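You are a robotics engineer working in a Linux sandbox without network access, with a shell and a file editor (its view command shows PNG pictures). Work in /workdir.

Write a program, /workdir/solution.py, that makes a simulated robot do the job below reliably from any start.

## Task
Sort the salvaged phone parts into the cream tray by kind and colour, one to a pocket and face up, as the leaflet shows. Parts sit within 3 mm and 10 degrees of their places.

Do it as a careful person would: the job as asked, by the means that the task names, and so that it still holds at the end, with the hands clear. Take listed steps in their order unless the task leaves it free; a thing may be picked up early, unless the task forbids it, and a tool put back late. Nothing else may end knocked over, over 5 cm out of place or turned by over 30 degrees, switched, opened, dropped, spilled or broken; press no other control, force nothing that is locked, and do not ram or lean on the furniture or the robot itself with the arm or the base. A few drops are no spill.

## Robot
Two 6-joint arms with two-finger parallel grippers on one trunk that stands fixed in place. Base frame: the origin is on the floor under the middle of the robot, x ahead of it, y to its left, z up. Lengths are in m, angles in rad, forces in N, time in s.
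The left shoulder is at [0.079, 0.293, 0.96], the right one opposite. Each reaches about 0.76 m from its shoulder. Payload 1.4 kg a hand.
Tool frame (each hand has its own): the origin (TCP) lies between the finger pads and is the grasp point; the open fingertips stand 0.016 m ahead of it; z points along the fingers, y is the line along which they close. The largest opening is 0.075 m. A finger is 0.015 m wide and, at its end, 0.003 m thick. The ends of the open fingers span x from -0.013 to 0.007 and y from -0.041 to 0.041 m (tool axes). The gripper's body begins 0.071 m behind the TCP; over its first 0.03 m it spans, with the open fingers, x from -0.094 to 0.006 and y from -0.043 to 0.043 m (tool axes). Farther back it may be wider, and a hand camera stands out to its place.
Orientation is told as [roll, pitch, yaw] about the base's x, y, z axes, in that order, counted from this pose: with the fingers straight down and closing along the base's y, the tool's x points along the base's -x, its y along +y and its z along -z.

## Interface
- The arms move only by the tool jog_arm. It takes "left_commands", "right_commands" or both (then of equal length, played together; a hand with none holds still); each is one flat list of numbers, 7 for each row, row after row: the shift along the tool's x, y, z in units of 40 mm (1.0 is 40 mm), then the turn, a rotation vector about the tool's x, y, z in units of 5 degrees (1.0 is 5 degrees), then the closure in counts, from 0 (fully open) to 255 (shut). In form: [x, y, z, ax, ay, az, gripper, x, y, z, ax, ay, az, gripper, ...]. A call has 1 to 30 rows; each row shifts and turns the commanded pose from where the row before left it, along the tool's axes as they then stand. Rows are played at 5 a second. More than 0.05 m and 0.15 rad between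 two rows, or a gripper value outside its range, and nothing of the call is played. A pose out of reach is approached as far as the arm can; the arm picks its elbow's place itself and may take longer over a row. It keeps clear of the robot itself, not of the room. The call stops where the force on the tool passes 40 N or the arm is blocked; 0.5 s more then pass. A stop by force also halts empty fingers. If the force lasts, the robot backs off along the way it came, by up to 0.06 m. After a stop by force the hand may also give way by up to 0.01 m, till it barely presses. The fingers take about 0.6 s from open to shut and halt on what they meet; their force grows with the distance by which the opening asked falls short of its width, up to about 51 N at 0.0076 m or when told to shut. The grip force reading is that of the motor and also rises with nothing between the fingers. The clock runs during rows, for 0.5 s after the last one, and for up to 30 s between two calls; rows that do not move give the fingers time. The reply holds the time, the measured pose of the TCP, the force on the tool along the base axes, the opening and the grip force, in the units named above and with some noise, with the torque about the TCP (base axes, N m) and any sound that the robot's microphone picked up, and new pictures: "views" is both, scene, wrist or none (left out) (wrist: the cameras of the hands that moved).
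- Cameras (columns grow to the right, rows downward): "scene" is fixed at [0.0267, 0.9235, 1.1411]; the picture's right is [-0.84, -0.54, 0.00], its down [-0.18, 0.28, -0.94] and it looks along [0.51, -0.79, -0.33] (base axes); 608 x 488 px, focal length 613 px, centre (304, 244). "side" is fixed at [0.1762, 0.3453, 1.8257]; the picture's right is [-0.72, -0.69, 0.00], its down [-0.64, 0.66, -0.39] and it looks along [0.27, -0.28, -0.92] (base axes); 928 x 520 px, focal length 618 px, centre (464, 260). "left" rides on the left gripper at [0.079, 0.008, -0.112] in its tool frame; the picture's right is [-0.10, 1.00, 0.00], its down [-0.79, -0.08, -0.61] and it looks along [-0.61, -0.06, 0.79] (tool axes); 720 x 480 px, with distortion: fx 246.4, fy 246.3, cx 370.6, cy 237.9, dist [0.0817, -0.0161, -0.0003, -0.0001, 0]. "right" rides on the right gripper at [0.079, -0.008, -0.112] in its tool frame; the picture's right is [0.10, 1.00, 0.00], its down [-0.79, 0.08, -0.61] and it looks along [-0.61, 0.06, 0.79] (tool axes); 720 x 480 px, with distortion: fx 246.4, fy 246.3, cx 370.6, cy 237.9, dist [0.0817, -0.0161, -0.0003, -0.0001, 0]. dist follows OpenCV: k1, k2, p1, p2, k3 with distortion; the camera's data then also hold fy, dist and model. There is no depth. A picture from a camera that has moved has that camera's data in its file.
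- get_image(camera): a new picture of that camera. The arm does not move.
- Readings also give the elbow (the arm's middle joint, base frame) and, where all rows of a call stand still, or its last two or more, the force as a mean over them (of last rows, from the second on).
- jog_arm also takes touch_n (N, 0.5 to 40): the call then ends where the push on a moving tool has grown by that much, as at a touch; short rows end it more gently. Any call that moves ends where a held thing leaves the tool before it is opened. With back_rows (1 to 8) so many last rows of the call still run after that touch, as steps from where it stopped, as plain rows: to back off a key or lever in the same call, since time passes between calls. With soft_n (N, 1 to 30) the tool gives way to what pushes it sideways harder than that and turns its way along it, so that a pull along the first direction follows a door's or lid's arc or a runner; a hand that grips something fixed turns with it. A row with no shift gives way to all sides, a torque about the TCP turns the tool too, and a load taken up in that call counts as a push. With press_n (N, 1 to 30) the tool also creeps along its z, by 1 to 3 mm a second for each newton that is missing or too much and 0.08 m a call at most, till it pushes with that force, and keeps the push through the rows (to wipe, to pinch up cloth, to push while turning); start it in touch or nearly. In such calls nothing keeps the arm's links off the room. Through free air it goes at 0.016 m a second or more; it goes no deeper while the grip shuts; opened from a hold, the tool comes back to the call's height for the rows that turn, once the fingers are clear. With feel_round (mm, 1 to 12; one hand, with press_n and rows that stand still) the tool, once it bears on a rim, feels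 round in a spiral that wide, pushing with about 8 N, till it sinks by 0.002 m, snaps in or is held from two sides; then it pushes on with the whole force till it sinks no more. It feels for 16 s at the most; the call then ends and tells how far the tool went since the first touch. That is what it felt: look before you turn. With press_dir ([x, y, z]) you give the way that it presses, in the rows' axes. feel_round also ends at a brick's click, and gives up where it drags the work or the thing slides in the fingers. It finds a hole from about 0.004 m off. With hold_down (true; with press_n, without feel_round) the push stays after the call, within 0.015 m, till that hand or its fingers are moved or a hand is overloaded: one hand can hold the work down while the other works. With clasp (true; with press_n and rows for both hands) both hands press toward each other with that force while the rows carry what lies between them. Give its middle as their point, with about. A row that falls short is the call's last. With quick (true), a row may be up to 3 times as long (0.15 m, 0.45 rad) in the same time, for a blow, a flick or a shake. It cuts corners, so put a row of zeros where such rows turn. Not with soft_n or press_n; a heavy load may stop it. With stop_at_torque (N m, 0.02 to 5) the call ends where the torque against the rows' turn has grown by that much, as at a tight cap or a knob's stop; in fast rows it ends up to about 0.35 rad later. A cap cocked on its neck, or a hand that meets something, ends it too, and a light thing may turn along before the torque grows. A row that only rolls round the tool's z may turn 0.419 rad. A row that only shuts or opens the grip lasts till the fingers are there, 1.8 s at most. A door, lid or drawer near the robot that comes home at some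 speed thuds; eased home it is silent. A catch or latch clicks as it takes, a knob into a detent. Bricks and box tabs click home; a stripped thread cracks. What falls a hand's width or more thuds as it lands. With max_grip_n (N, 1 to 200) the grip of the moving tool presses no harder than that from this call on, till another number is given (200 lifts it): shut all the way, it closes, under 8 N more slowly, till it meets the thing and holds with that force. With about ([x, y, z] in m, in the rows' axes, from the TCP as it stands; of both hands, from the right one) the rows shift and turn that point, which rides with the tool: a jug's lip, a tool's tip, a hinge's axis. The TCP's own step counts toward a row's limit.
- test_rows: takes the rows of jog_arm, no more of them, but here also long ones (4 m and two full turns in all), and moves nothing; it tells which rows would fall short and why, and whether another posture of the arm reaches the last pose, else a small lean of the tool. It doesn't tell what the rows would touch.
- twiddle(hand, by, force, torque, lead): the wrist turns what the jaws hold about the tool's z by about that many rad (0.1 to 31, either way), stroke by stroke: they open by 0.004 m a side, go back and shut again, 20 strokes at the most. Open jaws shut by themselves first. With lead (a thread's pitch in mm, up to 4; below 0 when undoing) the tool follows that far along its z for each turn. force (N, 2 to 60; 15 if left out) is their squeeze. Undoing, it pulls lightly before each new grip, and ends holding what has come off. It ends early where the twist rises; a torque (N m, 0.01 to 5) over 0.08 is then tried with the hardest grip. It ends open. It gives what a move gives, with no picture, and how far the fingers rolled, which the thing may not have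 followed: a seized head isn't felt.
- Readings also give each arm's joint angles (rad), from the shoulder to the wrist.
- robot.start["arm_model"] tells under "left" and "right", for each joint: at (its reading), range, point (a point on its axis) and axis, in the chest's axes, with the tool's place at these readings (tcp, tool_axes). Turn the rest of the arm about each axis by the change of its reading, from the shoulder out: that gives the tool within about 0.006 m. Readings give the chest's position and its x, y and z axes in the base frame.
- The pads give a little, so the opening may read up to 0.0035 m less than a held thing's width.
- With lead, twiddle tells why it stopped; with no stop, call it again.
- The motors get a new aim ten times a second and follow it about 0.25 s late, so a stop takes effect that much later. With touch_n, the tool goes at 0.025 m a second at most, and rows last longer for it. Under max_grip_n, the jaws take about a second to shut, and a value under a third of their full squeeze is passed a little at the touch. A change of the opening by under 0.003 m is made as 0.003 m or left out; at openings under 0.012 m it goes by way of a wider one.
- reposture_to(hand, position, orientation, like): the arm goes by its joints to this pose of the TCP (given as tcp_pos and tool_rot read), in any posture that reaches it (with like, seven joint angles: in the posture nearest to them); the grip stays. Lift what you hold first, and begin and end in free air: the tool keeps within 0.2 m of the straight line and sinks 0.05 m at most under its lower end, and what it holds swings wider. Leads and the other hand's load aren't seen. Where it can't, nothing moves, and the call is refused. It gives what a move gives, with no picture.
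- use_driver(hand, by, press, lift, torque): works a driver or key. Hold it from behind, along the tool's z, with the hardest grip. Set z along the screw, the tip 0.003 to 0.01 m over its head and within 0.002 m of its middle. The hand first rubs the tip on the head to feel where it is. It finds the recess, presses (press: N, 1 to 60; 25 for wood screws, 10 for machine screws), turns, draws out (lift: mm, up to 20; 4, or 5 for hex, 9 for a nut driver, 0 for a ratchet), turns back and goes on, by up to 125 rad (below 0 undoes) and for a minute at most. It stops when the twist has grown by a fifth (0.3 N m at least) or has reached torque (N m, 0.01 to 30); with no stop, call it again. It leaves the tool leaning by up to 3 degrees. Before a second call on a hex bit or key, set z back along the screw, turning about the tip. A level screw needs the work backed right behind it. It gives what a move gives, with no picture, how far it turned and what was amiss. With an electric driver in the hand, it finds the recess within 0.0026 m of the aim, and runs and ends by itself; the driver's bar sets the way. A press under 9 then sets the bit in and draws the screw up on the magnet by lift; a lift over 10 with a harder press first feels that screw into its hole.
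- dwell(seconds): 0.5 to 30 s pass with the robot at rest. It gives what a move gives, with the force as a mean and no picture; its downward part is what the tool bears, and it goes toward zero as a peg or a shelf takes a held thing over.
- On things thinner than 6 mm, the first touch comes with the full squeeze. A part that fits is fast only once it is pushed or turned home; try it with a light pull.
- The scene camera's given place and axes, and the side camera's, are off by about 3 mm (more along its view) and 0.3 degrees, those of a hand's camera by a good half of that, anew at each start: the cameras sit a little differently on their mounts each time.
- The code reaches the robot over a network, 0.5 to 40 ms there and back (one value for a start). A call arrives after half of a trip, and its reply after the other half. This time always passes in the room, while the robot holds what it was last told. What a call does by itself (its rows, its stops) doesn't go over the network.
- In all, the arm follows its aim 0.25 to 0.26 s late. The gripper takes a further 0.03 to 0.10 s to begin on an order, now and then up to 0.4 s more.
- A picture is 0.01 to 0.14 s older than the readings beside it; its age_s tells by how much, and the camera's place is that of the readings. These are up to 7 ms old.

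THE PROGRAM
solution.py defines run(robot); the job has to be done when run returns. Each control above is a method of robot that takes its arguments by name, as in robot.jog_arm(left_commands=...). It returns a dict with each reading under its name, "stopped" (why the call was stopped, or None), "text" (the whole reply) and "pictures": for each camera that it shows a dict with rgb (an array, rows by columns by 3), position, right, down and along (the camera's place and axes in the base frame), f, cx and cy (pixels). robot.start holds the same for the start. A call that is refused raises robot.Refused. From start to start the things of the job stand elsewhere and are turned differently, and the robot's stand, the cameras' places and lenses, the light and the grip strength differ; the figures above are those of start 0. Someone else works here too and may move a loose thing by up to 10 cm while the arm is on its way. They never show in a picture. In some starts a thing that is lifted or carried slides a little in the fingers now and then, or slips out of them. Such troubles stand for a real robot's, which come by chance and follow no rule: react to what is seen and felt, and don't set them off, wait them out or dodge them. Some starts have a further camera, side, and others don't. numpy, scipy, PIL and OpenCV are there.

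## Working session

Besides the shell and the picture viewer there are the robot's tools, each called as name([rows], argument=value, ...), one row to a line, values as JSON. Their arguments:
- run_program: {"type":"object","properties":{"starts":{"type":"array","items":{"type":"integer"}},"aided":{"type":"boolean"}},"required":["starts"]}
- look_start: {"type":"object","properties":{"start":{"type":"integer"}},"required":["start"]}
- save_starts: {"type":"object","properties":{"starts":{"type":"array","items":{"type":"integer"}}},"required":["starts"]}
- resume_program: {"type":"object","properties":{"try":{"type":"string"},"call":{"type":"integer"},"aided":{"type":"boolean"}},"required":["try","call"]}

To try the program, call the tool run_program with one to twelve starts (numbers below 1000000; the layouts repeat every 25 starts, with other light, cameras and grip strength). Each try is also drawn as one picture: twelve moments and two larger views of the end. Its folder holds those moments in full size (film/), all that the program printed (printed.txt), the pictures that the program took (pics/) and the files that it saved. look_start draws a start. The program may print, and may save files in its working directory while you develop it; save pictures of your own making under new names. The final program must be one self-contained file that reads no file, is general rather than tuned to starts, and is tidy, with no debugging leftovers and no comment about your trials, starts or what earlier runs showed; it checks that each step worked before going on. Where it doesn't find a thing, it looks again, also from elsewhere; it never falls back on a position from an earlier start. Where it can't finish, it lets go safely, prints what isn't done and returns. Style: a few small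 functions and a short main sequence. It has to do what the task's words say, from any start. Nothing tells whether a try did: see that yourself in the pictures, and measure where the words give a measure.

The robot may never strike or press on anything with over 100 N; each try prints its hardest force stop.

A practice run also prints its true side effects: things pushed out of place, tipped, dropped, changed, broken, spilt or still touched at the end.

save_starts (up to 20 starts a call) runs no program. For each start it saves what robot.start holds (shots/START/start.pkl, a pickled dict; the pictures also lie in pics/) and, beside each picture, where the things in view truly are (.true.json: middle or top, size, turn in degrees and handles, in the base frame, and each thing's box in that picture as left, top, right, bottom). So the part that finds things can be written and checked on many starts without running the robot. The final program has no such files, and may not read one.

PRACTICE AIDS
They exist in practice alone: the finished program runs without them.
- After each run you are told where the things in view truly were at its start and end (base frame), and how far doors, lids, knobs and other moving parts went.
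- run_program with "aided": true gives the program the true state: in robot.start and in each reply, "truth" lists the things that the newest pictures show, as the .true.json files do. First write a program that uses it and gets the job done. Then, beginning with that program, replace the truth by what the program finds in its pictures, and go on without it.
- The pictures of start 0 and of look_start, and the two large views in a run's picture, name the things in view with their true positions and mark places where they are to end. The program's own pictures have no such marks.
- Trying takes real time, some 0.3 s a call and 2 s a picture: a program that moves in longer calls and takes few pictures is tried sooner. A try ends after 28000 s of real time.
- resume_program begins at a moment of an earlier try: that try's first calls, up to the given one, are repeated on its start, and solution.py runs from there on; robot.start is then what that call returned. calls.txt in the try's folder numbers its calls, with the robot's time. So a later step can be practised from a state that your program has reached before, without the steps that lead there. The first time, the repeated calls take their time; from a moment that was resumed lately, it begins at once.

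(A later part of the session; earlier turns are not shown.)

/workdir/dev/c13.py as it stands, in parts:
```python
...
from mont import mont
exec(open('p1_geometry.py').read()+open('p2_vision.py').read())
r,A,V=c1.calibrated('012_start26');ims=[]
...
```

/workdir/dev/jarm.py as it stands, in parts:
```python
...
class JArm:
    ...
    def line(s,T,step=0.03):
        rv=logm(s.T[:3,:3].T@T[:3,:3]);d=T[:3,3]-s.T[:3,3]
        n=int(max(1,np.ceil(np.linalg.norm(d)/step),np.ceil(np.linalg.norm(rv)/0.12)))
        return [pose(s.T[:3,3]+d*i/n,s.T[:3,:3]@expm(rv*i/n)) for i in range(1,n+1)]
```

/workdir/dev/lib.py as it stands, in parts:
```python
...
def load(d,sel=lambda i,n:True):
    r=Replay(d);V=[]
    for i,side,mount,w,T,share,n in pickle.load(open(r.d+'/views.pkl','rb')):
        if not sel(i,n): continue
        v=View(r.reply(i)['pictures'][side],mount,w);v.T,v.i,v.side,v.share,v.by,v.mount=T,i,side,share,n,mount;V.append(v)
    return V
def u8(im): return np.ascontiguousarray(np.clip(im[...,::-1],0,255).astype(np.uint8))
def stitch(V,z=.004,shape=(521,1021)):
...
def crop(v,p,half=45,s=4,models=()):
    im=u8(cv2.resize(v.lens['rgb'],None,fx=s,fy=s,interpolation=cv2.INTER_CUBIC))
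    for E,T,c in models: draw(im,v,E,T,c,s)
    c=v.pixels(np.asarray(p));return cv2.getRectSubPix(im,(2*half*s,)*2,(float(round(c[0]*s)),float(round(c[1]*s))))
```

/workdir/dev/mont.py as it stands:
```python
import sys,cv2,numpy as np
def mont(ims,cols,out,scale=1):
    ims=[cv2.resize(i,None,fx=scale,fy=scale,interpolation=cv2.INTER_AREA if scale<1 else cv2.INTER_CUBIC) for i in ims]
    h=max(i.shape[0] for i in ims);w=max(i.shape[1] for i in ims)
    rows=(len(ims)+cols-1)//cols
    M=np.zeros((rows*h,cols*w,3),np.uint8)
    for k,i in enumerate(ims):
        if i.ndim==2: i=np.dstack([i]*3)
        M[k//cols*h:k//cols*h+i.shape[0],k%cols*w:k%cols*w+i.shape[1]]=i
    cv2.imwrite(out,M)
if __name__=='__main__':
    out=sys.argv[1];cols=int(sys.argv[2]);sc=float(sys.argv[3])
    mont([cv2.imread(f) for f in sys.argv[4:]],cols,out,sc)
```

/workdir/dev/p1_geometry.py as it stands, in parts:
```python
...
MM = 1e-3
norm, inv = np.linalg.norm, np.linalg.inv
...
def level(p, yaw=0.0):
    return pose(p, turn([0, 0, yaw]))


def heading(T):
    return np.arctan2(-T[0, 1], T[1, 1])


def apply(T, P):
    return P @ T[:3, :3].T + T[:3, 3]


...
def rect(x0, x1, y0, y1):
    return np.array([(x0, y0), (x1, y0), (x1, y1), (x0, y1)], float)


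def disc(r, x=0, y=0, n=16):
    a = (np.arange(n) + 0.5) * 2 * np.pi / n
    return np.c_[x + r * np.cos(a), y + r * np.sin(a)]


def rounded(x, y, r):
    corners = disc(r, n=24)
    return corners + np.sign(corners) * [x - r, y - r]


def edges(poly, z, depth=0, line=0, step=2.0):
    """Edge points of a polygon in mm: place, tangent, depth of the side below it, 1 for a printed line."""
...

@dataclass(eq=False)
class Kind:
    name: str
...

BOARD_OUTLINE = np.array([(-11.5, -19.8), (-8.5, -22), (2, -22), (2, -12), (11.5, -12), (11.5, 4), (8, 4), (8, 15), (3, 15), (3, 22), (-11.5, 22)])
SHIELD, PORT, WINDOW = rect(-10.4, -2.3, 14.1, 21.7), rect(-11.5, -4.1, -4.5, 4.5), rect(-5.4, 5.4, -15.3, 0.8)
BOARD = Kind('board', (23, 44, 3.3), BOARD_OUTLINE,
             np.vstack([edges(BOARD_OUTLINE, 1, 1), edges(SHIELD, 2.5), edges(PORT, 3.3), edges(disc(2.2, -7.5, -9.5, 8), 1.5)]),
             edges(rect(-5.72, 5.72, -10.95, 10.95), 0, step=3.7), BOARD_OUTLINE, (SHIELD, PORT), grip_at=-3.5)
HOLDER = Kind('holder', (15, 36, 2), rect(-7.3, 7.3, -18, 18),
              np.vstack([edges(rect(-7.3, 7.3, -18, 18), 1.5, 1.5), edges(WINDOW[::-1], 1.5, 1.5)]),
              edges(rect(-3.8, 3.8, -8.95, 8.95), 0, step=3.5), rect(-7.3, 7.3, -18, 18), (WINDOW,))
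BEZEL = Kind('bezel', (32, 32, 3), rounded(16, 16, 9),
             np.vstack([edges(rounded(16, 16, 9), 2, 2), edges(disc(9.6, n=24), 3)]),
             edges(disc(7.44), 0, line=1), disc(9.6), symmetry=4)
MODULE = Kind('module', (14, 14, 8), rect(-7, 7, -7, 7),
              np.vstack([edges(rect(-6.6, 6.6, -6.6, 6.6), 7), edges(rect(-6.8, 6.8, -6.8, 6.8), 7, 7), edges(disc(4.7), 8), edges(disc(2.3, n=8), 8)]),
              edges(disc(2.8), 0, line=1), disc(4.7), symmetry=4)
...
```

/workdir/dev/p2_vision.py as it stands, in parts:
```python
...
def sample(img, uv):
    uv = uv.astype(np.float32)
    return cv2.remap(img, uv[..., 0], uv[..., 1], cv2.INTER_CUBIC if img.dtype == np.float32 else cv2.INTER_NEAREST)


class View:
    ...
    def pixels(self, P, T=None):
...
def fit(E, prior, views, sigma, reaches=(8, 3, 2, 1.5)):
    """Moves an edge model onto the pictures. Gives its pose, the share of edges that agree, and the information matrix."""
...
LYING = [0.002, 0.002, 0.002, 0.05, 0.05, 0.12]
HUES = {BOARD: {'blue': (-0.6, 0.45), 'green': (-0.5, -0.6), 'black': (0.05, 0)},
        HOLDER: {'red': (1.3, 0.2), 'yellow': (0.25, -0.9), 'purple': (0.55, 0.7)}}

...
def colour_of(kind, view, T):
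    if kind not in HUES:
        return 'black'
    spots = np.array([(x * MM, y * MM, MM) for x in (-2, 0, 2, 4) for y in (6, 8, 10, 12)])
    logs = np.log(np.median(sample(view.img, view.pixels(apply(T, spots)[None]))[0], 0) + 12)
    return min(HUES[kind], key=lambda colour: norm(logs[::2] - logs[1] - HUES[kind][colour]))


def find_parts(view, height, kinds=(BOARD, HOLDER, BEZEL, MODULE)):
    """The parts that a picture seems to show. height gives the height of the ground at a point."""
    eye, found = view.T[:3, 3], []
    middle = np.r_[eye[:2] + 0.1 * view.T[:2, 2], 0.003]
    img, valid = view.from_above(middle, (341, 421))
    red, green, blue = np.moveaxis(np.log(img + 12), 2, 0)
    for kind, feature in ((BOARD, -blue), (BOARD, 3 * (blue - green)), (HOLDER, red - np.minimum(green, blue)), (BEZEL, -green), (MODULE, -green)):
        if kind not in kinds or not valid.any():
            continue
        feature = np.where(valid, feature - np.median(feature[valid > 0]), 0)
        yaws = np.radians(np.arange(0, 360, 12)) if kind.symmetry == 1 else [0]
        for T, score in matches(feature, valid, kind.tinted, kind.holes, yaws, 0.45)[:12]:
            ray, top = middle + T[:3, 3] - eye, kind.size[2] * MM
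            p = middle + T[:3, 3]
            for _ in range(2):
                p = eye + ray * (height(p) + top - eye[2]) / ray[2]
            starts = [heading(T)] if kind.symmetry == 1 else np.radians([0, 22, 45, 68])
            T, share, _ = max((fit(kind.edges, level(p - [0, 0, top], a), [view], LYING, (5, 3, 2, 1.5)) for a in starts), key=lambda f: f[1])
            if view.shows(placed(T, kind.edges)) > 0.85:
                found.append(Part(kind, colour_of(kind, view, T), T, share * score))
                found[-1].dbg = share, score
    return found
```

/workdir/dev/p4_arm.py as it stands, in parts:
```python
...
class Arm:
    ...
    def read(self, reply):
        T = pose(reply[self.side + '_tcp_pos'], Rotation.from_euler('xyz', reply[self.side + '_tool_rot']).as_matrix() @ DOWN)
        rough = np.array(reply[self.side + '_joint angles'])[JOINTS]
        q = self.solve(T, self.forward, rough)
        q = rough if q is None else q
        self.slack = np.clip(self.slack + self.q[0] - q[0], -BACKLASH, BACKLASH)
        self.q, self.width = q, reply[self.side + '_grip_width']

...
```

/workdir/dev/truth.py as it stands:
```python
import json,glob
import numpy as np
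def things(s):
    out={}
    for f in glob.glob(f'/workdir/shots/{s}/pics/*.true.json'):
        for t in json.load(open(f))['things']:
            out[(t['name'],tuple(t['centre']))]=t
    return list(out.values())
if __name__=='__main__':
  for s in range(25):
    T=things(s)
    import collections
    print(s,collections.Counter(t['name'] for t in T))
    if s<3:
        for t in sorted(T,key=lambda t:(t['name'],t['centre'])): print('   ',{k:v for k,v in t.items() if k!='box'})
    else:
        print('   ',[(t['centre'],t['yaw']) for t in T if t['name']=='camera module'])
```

View /workdir/dev/m1.png

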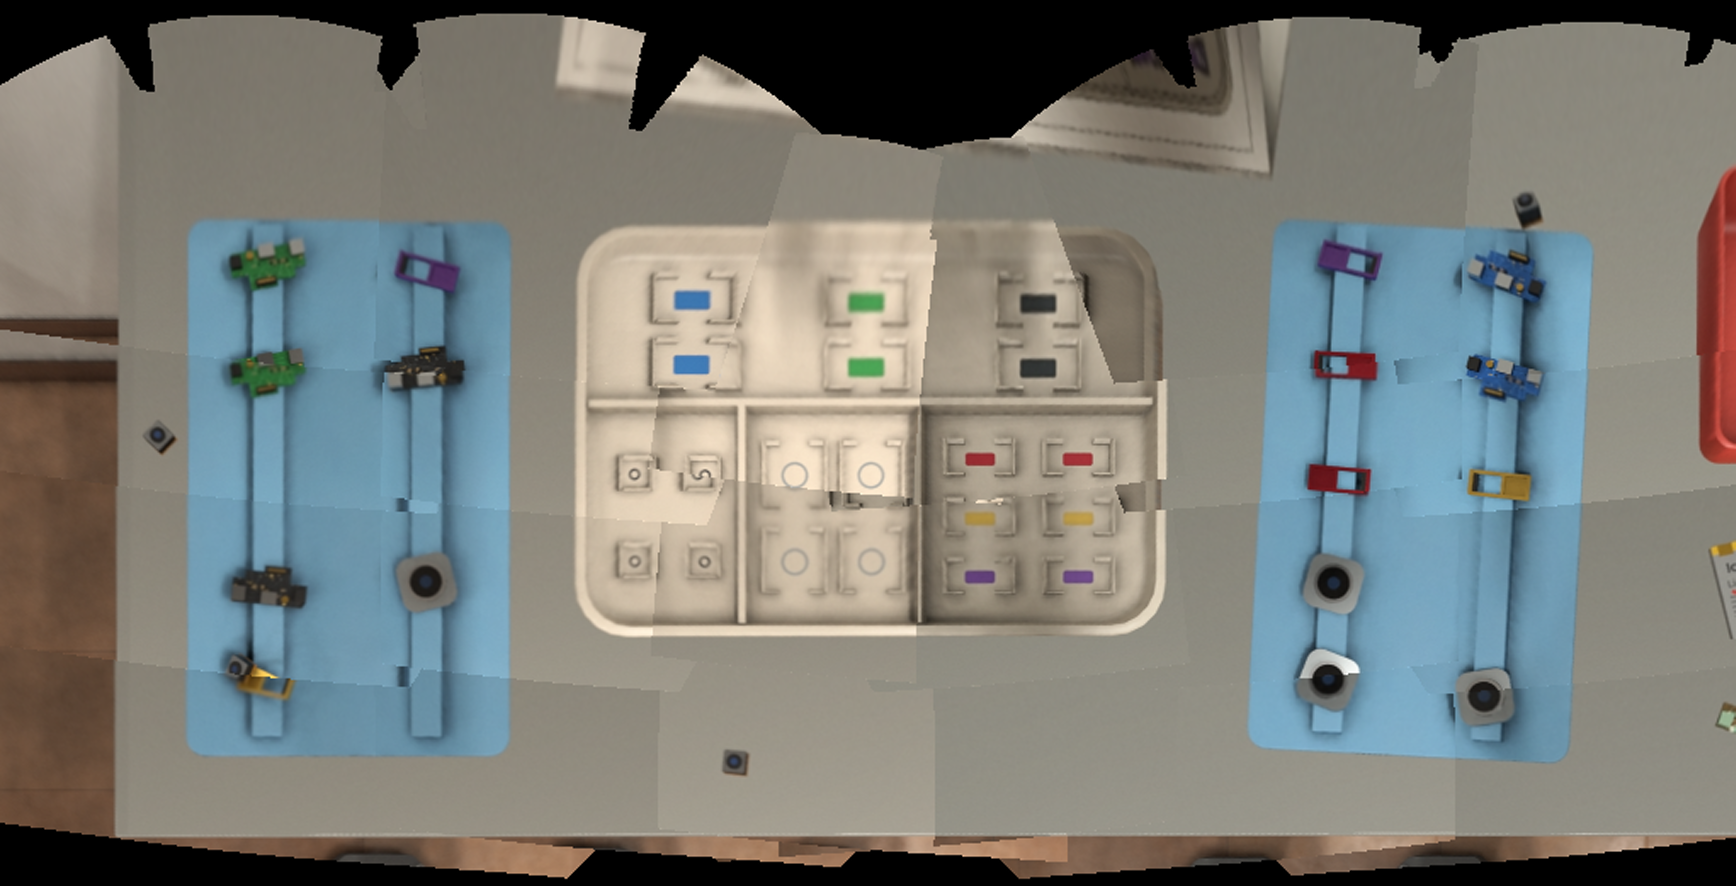

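```bash
cd /workdir/dev; cat > d2.py <<'E'
from lib import *
K={'board':BOARD,'holder':HOLDER,'bezel':BEZEL,'module':MODULE}
out=pickle.load(open('fits.pkl','rb'))
VV={s:{v.i:v for v in load('015_start%d'%s)} for s in (29,35,39,43,45,47)}
ims=[]
for k in K:
    O=sorted([o for o in out if o[2]==k],key=lambda o:norm(VV[o[0]][o[1]].T[:3,3]-o[3][:3,3]))[:5]
    for s,i,_,T,sh,z0 in O:
        v=VV[s][i];ims.append(crop(v,T[:3,3],half=45 if k!='module' else 22,s=4 if k!='module' else 8,models=[(K[k].edges,T,(0,255,0))]))
mont(ims,5,'m1.png')
E
rm -f m1.png; python d2.py
```

```text
(no output)
```

View /workdir/dev/m1.png

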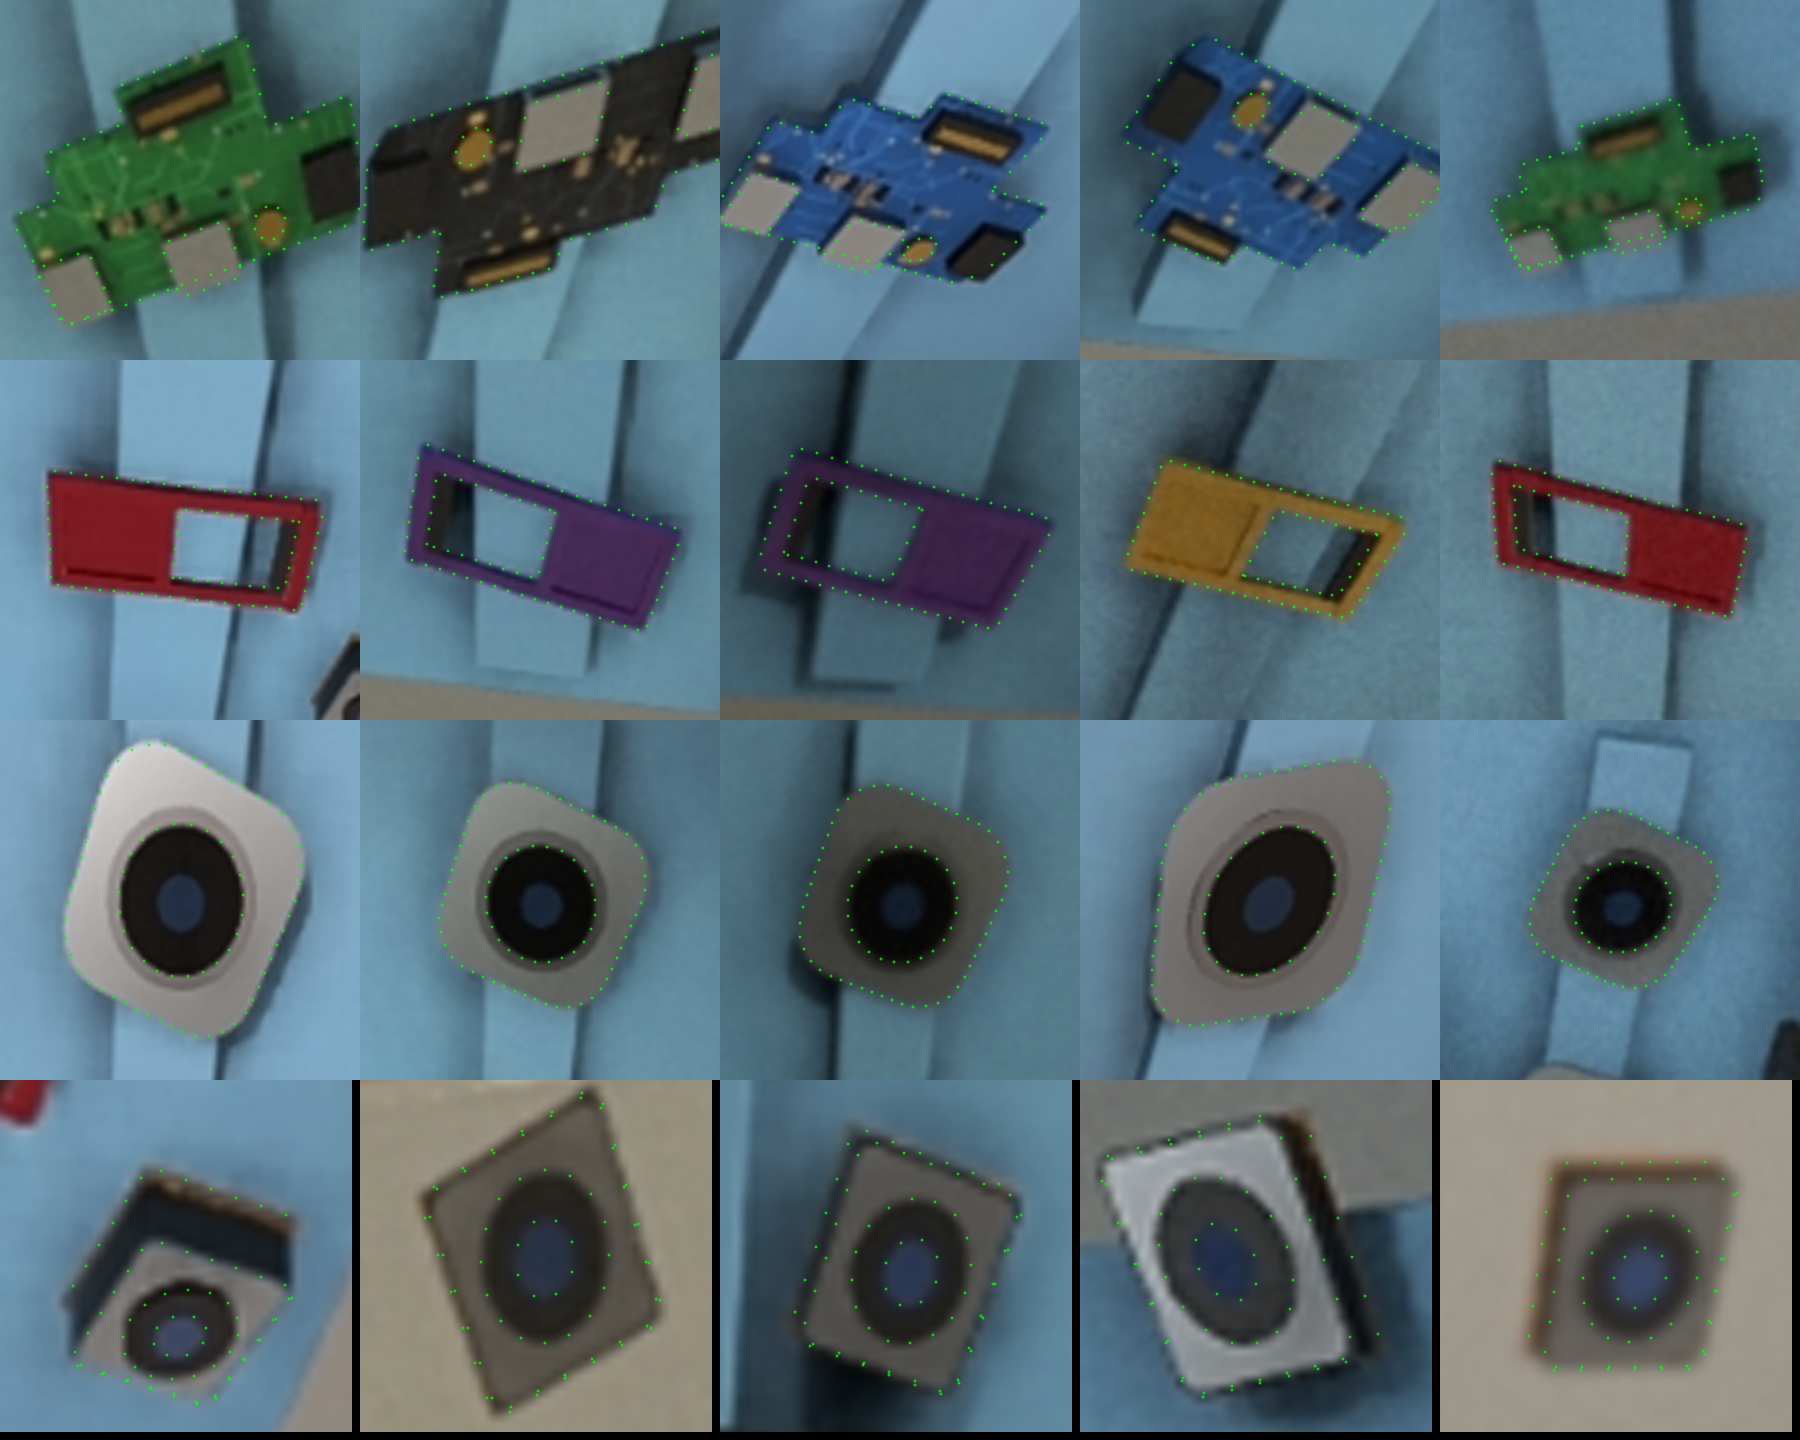

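```bash
cd /workdir/dev; cat > d3.py <<'E'
from lib import *
K={'board':BOARD,'holder':HOLDER,'bezel':BEZEL,'module':MODULE}
out=pickle.load(open('fits.pkl','rb'))
VV={s:{v.i:v for v in load('015_start%d'%s)} for s in (29,35,39,43,45,47)}
ims=[]
g=(np.arange(500)-250)*.1*MM
for k,z in (('board',.002),('holder',.0015),('bezel',.003),('module',.008)):
    acc=[]
    for s,i,kk,T,sh,z0 in out:
        v=VV[s][i]
        if kk!=k or norm(v.T[:3,3]-T[:3,3])>.19 or sh<.62: continue
        if k=='board' and colour_of(BOARD,v,T)=='black': continue
        X=apply(T,np.stack(np.broadcast_arrays(-g[:,None],-g,z),-1));im=sample(v.img,v.pixels(X));acc.append(im/im.mean()*120)
    im=u8(cv2.resize(np.mean(acc,0),None,fx=1.8,fy=1.8));print(k,len(acc))
    for t in range(-25,26,5):
        p=int(450-t*18);cv2.line(im,(p,0),(p,900),(255,255,255),1);cv2.line(im,(0,p),(900,p),(255,255,255),1);cv2.putText(im,str(t),(p+2,14),0,.5,(0,0,0));cv2.putText(im,str(t),(2,p-2),0,.5,(0,0,0))
    ims.append(im)
mont(ims[:2],2,'m1.png')
E
rm -f m1.png; python d3.py
```

```text
board 4
holder 16
bezel 1
module 1
```

View /workdir/dev/m1.png

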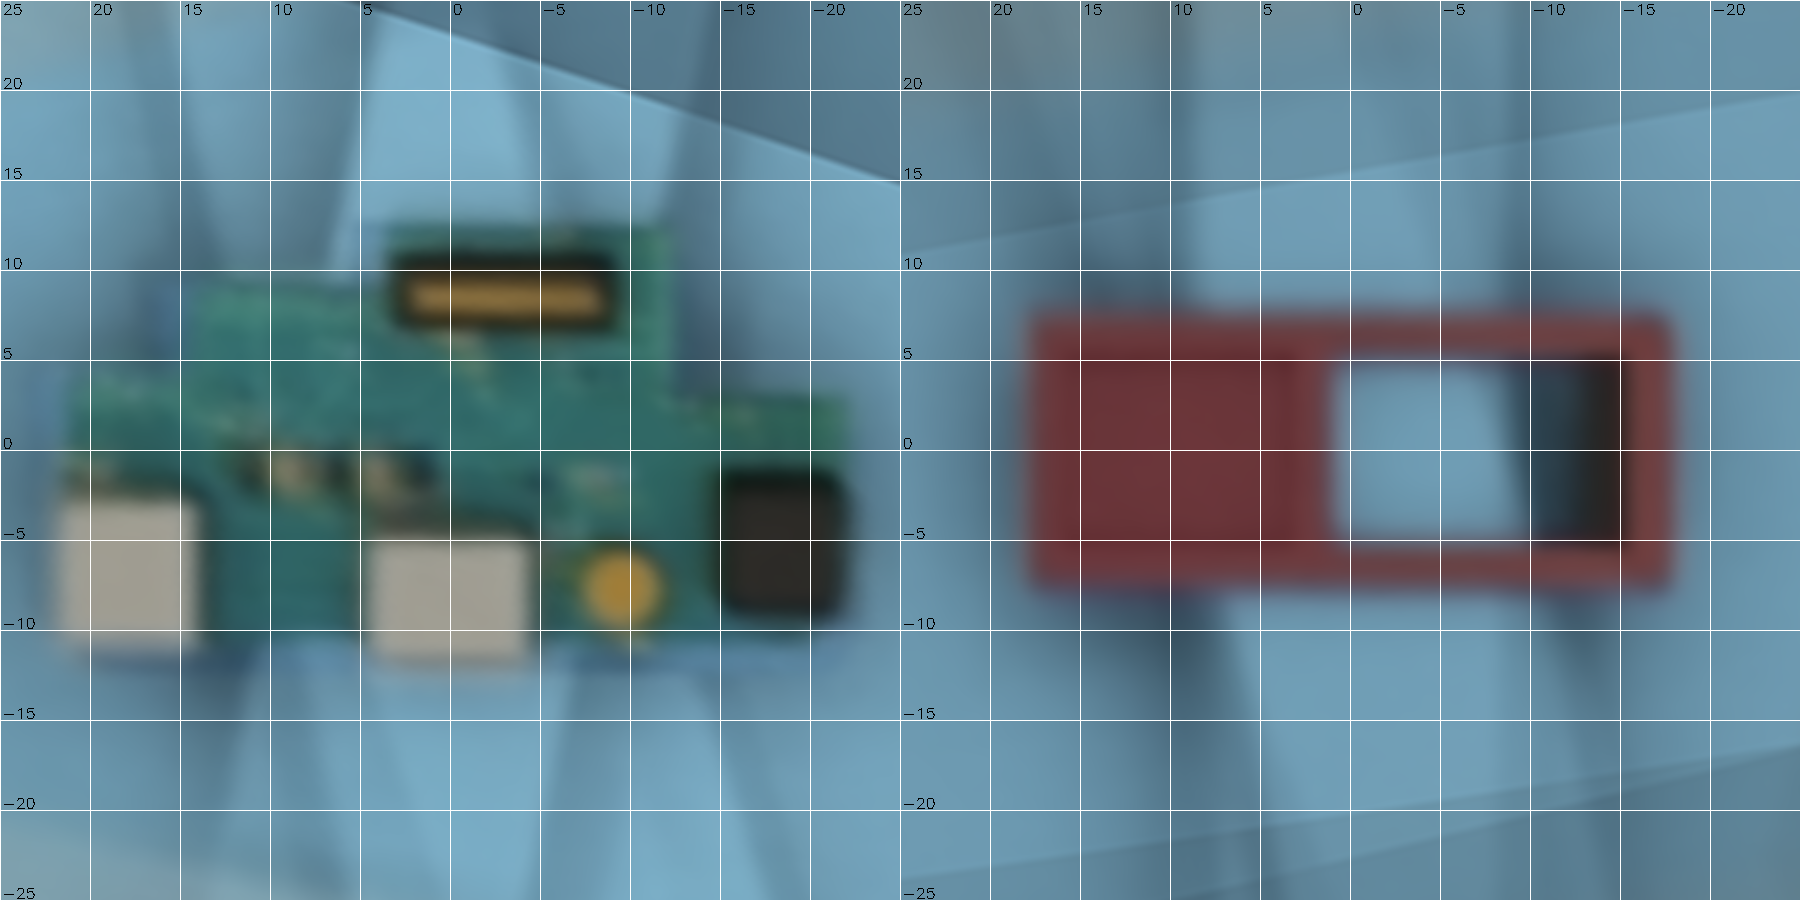

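```bash
cd /workdir/dev; cat > d4.py <<'E'
from lib import *
out=pickle.load(open('fits.pkl','rb'))
VV={s:{v.i:v for v in load('015_start%d'%s)} for s in (29,35,39,43,45,47)}
def board(p):
    o=np.array([(-11.5,-19.8),(-8.5,-22),(p['a'],-22),(p['a'],p['b']),(11.5,p['b']),(11.5,p['c']),(p['d'],p['c']),(p['d'],p['e']),(p['f'],p['e']),(p['f'],22),(-11.5,22)])
    return np.vstack([edges(o,p['z'],p['z']),edges(rect(p['s0'],p['s1'],p['s2'],p['s3']),p['sz']),edges(rect(p['p0'],p['p1'],-p['p2'],p['p2']),p['pz']),edges(disc(p['gr'],p['gx'],p['gy'],8),p['gz']),edges(rect(p['c0'],p['c1'],-8.3,2.3),p['cz'],step=2.5)])
def holder(p): return np.vstack([edges(rect(-p['x'],p['x'],-18,18),p['z'],p['z']),edges(rect(-p['w'],p['w'],p['w0'],p['w1'])[::-1],p['z'],p['z'])])
def bezel(p): return np.vstack([edges(rounded(16,16,p['r']),p['z'],p['z']),edges(disc(p['d'],n=24),p['dz']),edges(disc(p['e'],n=10),p['dz'])])
def module(p): return np.vstack([edges(rect(-p['a'],p['a'],-p['a'],p['a']),p['z']),edges(rect(-7,7,-7,7),p['z2'],p['z2']),edges(disc(p['d']),8),edges(disc(p['e'],n=8),8)])
P={'board':(board,dict(a=2,b=-12,c=4,d=8,e=15,f=3,z=1,s0=-10.4,s1=-2.3,s2=14.1,s3=21.7,sz=2.5,p0=-11.5,p1=-4.1,p2=4.5,pz=3.3,gr=2.2,gx=-7.5,gy=-9.5,gz=1.5,c0=7.5,c1=9.3,cz=2)),
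'holder':(holder,dict(x=7.3,z=1.5,w=5.4,w0=-15.3,w1=.8)),'bezel':(bezel,dict(r=9,z=2,d=9.6,dz=3,e=3.3)),'module':(module,dict(a=6.6,z=7,z2=6,d=4.7,e=2.3))}
for k,(f,p) in P.items():
    O=[list(o) for o in out if o[2]==k];O.sort(key=lambda o:norm(VV[o[0]][o[1]].T[:3,3]-o[3][:3,3]));O=O[:50]
    def score(p,upd=False):
        E=f(p);r=[]
        for o in O:
            T,sh,_=fit(E,o[3],[VV[o[0]][o[1]]],[.002]*3+[.02,.02,.05],(2,1.5));r.append(sh)
            if upd:o[3]=T
        return np.mean(r)
    b=score(p,True);print(k,round(b,3))
    for st in (.4,.3,.2,.1):
        for n in p:
            for sg in(1,-1):
                q={**p,n:round(p[n]+sg*st,2)};c=score(q)
                if c>b: b,p=c,q;break
        b=score(p,True)
    print(k,round(b,3),p,'dz',np.percentile([(o[3][2,3]-o[5])*1e3 for o in O],[10,50,90]))
E
time python d4.py
```

```text
board 0.641
board 0.721 {'a': 2, 'b': -12, 'c': 3.7, 'd': 8, 'e': 14.9, 'f': 3, 'z': 0.6, 's0': -10.6, 's1': -2.3, 's2': 13.8, 's3': 21.7, 'sz': 2.9, 'p0': -11.5, 'p1': -4.1, 'p2': 4.5, 'pz': 3.1, 'gr': 2.2, 'gx': -7.4, 'gy': -9.5, 'gz': 2.2, 'c0': 7.9, 'c1': 9.5, 'cz': 2.4} dz [-0.8  0.6  1.3]
holder 0.792
holder 0.813 {'x': 7.3, 'z': 1.5, 'w': 5.4, 'w0': -15.4, 'w1': 1.2} dz [-1.2  0.1  2.1]
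bezel 0.72
bezel 0.796 {'r': 8.2, 'z': 2.3, 'd': 9.5, 'dz': 3, 'e': 3.7} dz [-1.3 -0.4  0.7]
module 0.725
module 0.771 {'a': 6.8, 'z': 7.2, 'z2': 6.6, 'd': 4.7, 'e': 2.2} dz [-4.8 -2.4 -0.8]
real	0m22.932s
user	0m22.636s
sys	0m0.472s
```

```bash
cd /workdir/dev; python - <<'E'
from truth import things
seen=set()
for t in things(3):
    if t['name'] not in seen: seen.add(t['name']);print({k:v for k,v in t.items() if k!='box'})
E
cat > d5.py <<'E'
from lib import *
out=pickle.load(open('fits.pkl','rb'))
VV={s:{v.i:v for v in load('015_start%d'%s)} for s in (29,35,39,43,45,47)}
def module(p): return np.vstack([edges(rect(-p['a'],p['a'],-p['a'],p['a']),p['z']),edges(rect(-p['b'],p['b'],-p['b'],p['b']),p['z2'],p['z2']),edges(disc(p['d']),p['dz']),edges(disc(p['e'],n=8),p['dz'])])
P={'module':(module,dict(a=6.6,b=6.8,z=7,z2=6,d=4.7,e=2.3,dz=8))}
for k,(f,p) in P.items():
    O=[list(o) for o in out if o[2]==k];O.sort(key=lambda o:norm(VV[o[0]][o[1]].T[:3,3]-o[3][:3,3]));O=O[:60]
    for o in O:
        eye=VV[o[0]][o[1]].T[:3,3];r=o[3][:3,3]-eye;o[3]=level(eye+r*(o[5]-eye[2])/r[2],heading(o[3]))
    def score(p,upd=False):
        E=f(p);r=[]
        for o in O:
            T,sh,_=fit(E,o[3],[VV[o[0]][o[1]]],[.002]*2+[.00002,.002,.002,.05],(2,1.5));r.append(sh)
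            if upd:o[3]=T
        return np.mean(r)
    b=score(p,True);print(k,round(b,3))
    for st in (.5,.4,.3,.3,.2,.2,.1,.1):
        for n in p:
            for sg in(1,-1):
                q={**p,n:round(p[n]+sg*st,2)};c=score(q)
                if c>b: b,p=c,q;break
        b=score(p,True)
    print(k,round(b,3),p,'dz',np.percentile([(o[3][2,3]-o[5])*1e3 for o in O],[10,50,90]))
E
time python d5.py
```

```text
{'name': 'charge port board', 'centre': [0.569, -0.235, 0.732], 'size': [0.044, 0.023, 0.003], 'yaw': 81.0, 'tilt': 0, 'foot_top_z': [0.73, 0.733]}
{'name': 'dual sim holder', 'centre': [0.501, -0.146, 0.731], 'size': [0.036, 0.015, 0.002], 'yaw': -89.0, 'tilt': 0, 'foot_top_z': [0.73, 0.732]}
{'name': 'camera bezel', 'centre': [0.383, -0.153, 0.731], 'size': [0.032, 0.032, 0.003], 'yaw': -105.0, 'tilt': 0, 'foot_top_z': [0.73, 0.733]}
{'name': 'camera module', 'centre': [0.356, 0.113, 0.724], 'size': [0.014, 0.014, 0.008], 'yaw': -147.0, 'tilt': 0, 'foot_top_z': [0.72, 0.728]}
module 0.711
module 0.758 {'a': 6.8, 'b': 6.9, 'z': 6.6, 'z2': 6.2, 'd': 4.7, 'e': 2.2, 'dz': 7.2} dz [-0.  0.  0.]
real	0m5.081s
user	0m4.826s
sys	0m0.437s
```

```bash
cd /workdir/dev; python - <<'E'
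s=open('p1_geometry.py').read()
a=s.index("BOARD_OUTLINE = ");b=s.index("@dataclass(eq=False)\nclass Part")
s=s[:a]+'''BOARD_OUTLINE = np.array([(-11.5, -19.8), (-8.5, -22), (2, -22), (2, -12), (11.5, -12), (11.5, 3.7), (8, 3.7), (8, 15), (3, 15), (3, 22), (-11.5, 22)])
SHIELD, PORT, WINDOW = rect(-10.6, -2.3, 13.8, 21.7), rect(-11.5, -4.1, -4.5, 4.5), rect(-5.4, 5.4, -15.4, 1.2)
BOARD = Kind('board', (23, 44, 3.2), BOARD_OUTLINE,
             np.vstack([edges(BOARD_OUTLINE, 0.7, 0.7), edges(SHIELD, 2.9), edges(PORT, 3.1),
                        edges(disc(2.2, -7.4, -9.5, 8), 2.2), edges(rect(7.9, 9.5, -8.3, 2.3), 2.4, step=2.5)]),
             edges(rect(-5.72, 5.72, -10.95, 10.95), 0, step=3.7), BOARD_OUTLINE, (SHIELD, PORT), grip_at=-3.5)
HOLDER = Kind('holder', (15, 36, 2), rect(-7.3, 7.3, -18, 18),
              np.vstack([edges(rect(-7.3, 7.3, -18, 18), 1.5, 1.5), edges(WINDOW[::-1], 1.5, 1.5)]),
              edges(rect(-3.8, 3.8, -8.95, 8.95), 0, step=3.5), rect(-7.3, 7.3, -18, 18), (WINDOW,))
BEZEL = Kind('bezel', (32, 32, 3), rounded(16, 16, 8.2),
             np.vstack([edges(rounded(16, 16, 8.2), 2.3, 2.3), edges(disc(9.5, n=24), 3), edges(disc(3.7, n=10), 3)]),
             edges(disc(7.44), 0, line=1), disc(9.5), symmetry=4)
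MODULE = Kind('module', (14, 14, 7.5), rect(-7, 7, -7, 7),
              np.vstack([edges(rect(-6.8, 6.8, -6.8, 6.8), 6.7), edges(rect(-6.9, 6.9, -6.9, 6.9), 6.2, 6.2), edges(disc(4.7), 7.3), edges(disc(2.2, n=8), 7.3)]),
              edges(disc(2.8), 0, line=1), disc(4.7), symmetry=4)


'''+s[b:]
open('p1_geometry.py','w').write(s)
s=open('p2_vision.py').read()
s=s.replace("""{BOARD: {'blue': (-0.6, 0.45), 'green': (-0.5, -0.6), 'black': (0.05, 0)},
        HOLDER: {'red': (1.3, 0.2), 'yellow': (0.25, -0.9), 'purple': (0.55, 0.7)}}""","""{BOARD: {'blue': (-0.46, 0.37), 'green': (-0.6, -0.54), 'black': (0.03, -0.07)},
        HOLDER: {'red': (1.24, 0.13), 'yellow': (0.23, -0.8), 'purple': (0.41, 0.58)}}""")
s=s.replace("(BOARD, 3 * (blue - green))","(BOARD, 2 * red - 5.2 * green + 2.8 * blue)")
open('p2_vision.py','w').write(s)
E
cat > d6.py <<'E'
from lib import *
ims=[]
for s in (29,35,39,43,45,47):
    V=load('015_start%d'%s);im=stitch(V,-.004,(501,1101));L=np.log(im+12.);b=(L[...,0]-L[...,2]);ok=im.sum(2)>0
    print(s,np.histogram(b[ok],np.arange(-.5,.9,.1))[0]//1000)
    ims.append(np.clip((b+.4)*220,0,255).astype(np.uint8))
mont(ims,2,'m1.png',.8)
E
rm -f m1.png; python d6.py
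```

```text
29 [  4   3  92 234  14   3   2   2  48  58   0   0   0]
35 [ 20   3  31 196 111   3   2   2   7 100   1   0   0]
39 [  5  33   2  40 208  96   2   2   2  40  65   1   0]
43 [  3   5  88 248   4   2   2   2  82  22   0   0   0]
45 [ 32   2  33 196 111   3   3   2   6 100   1   0   0]
47 [ 29   8  27 189 123   4   2   2   8  79  20   0   0]
```

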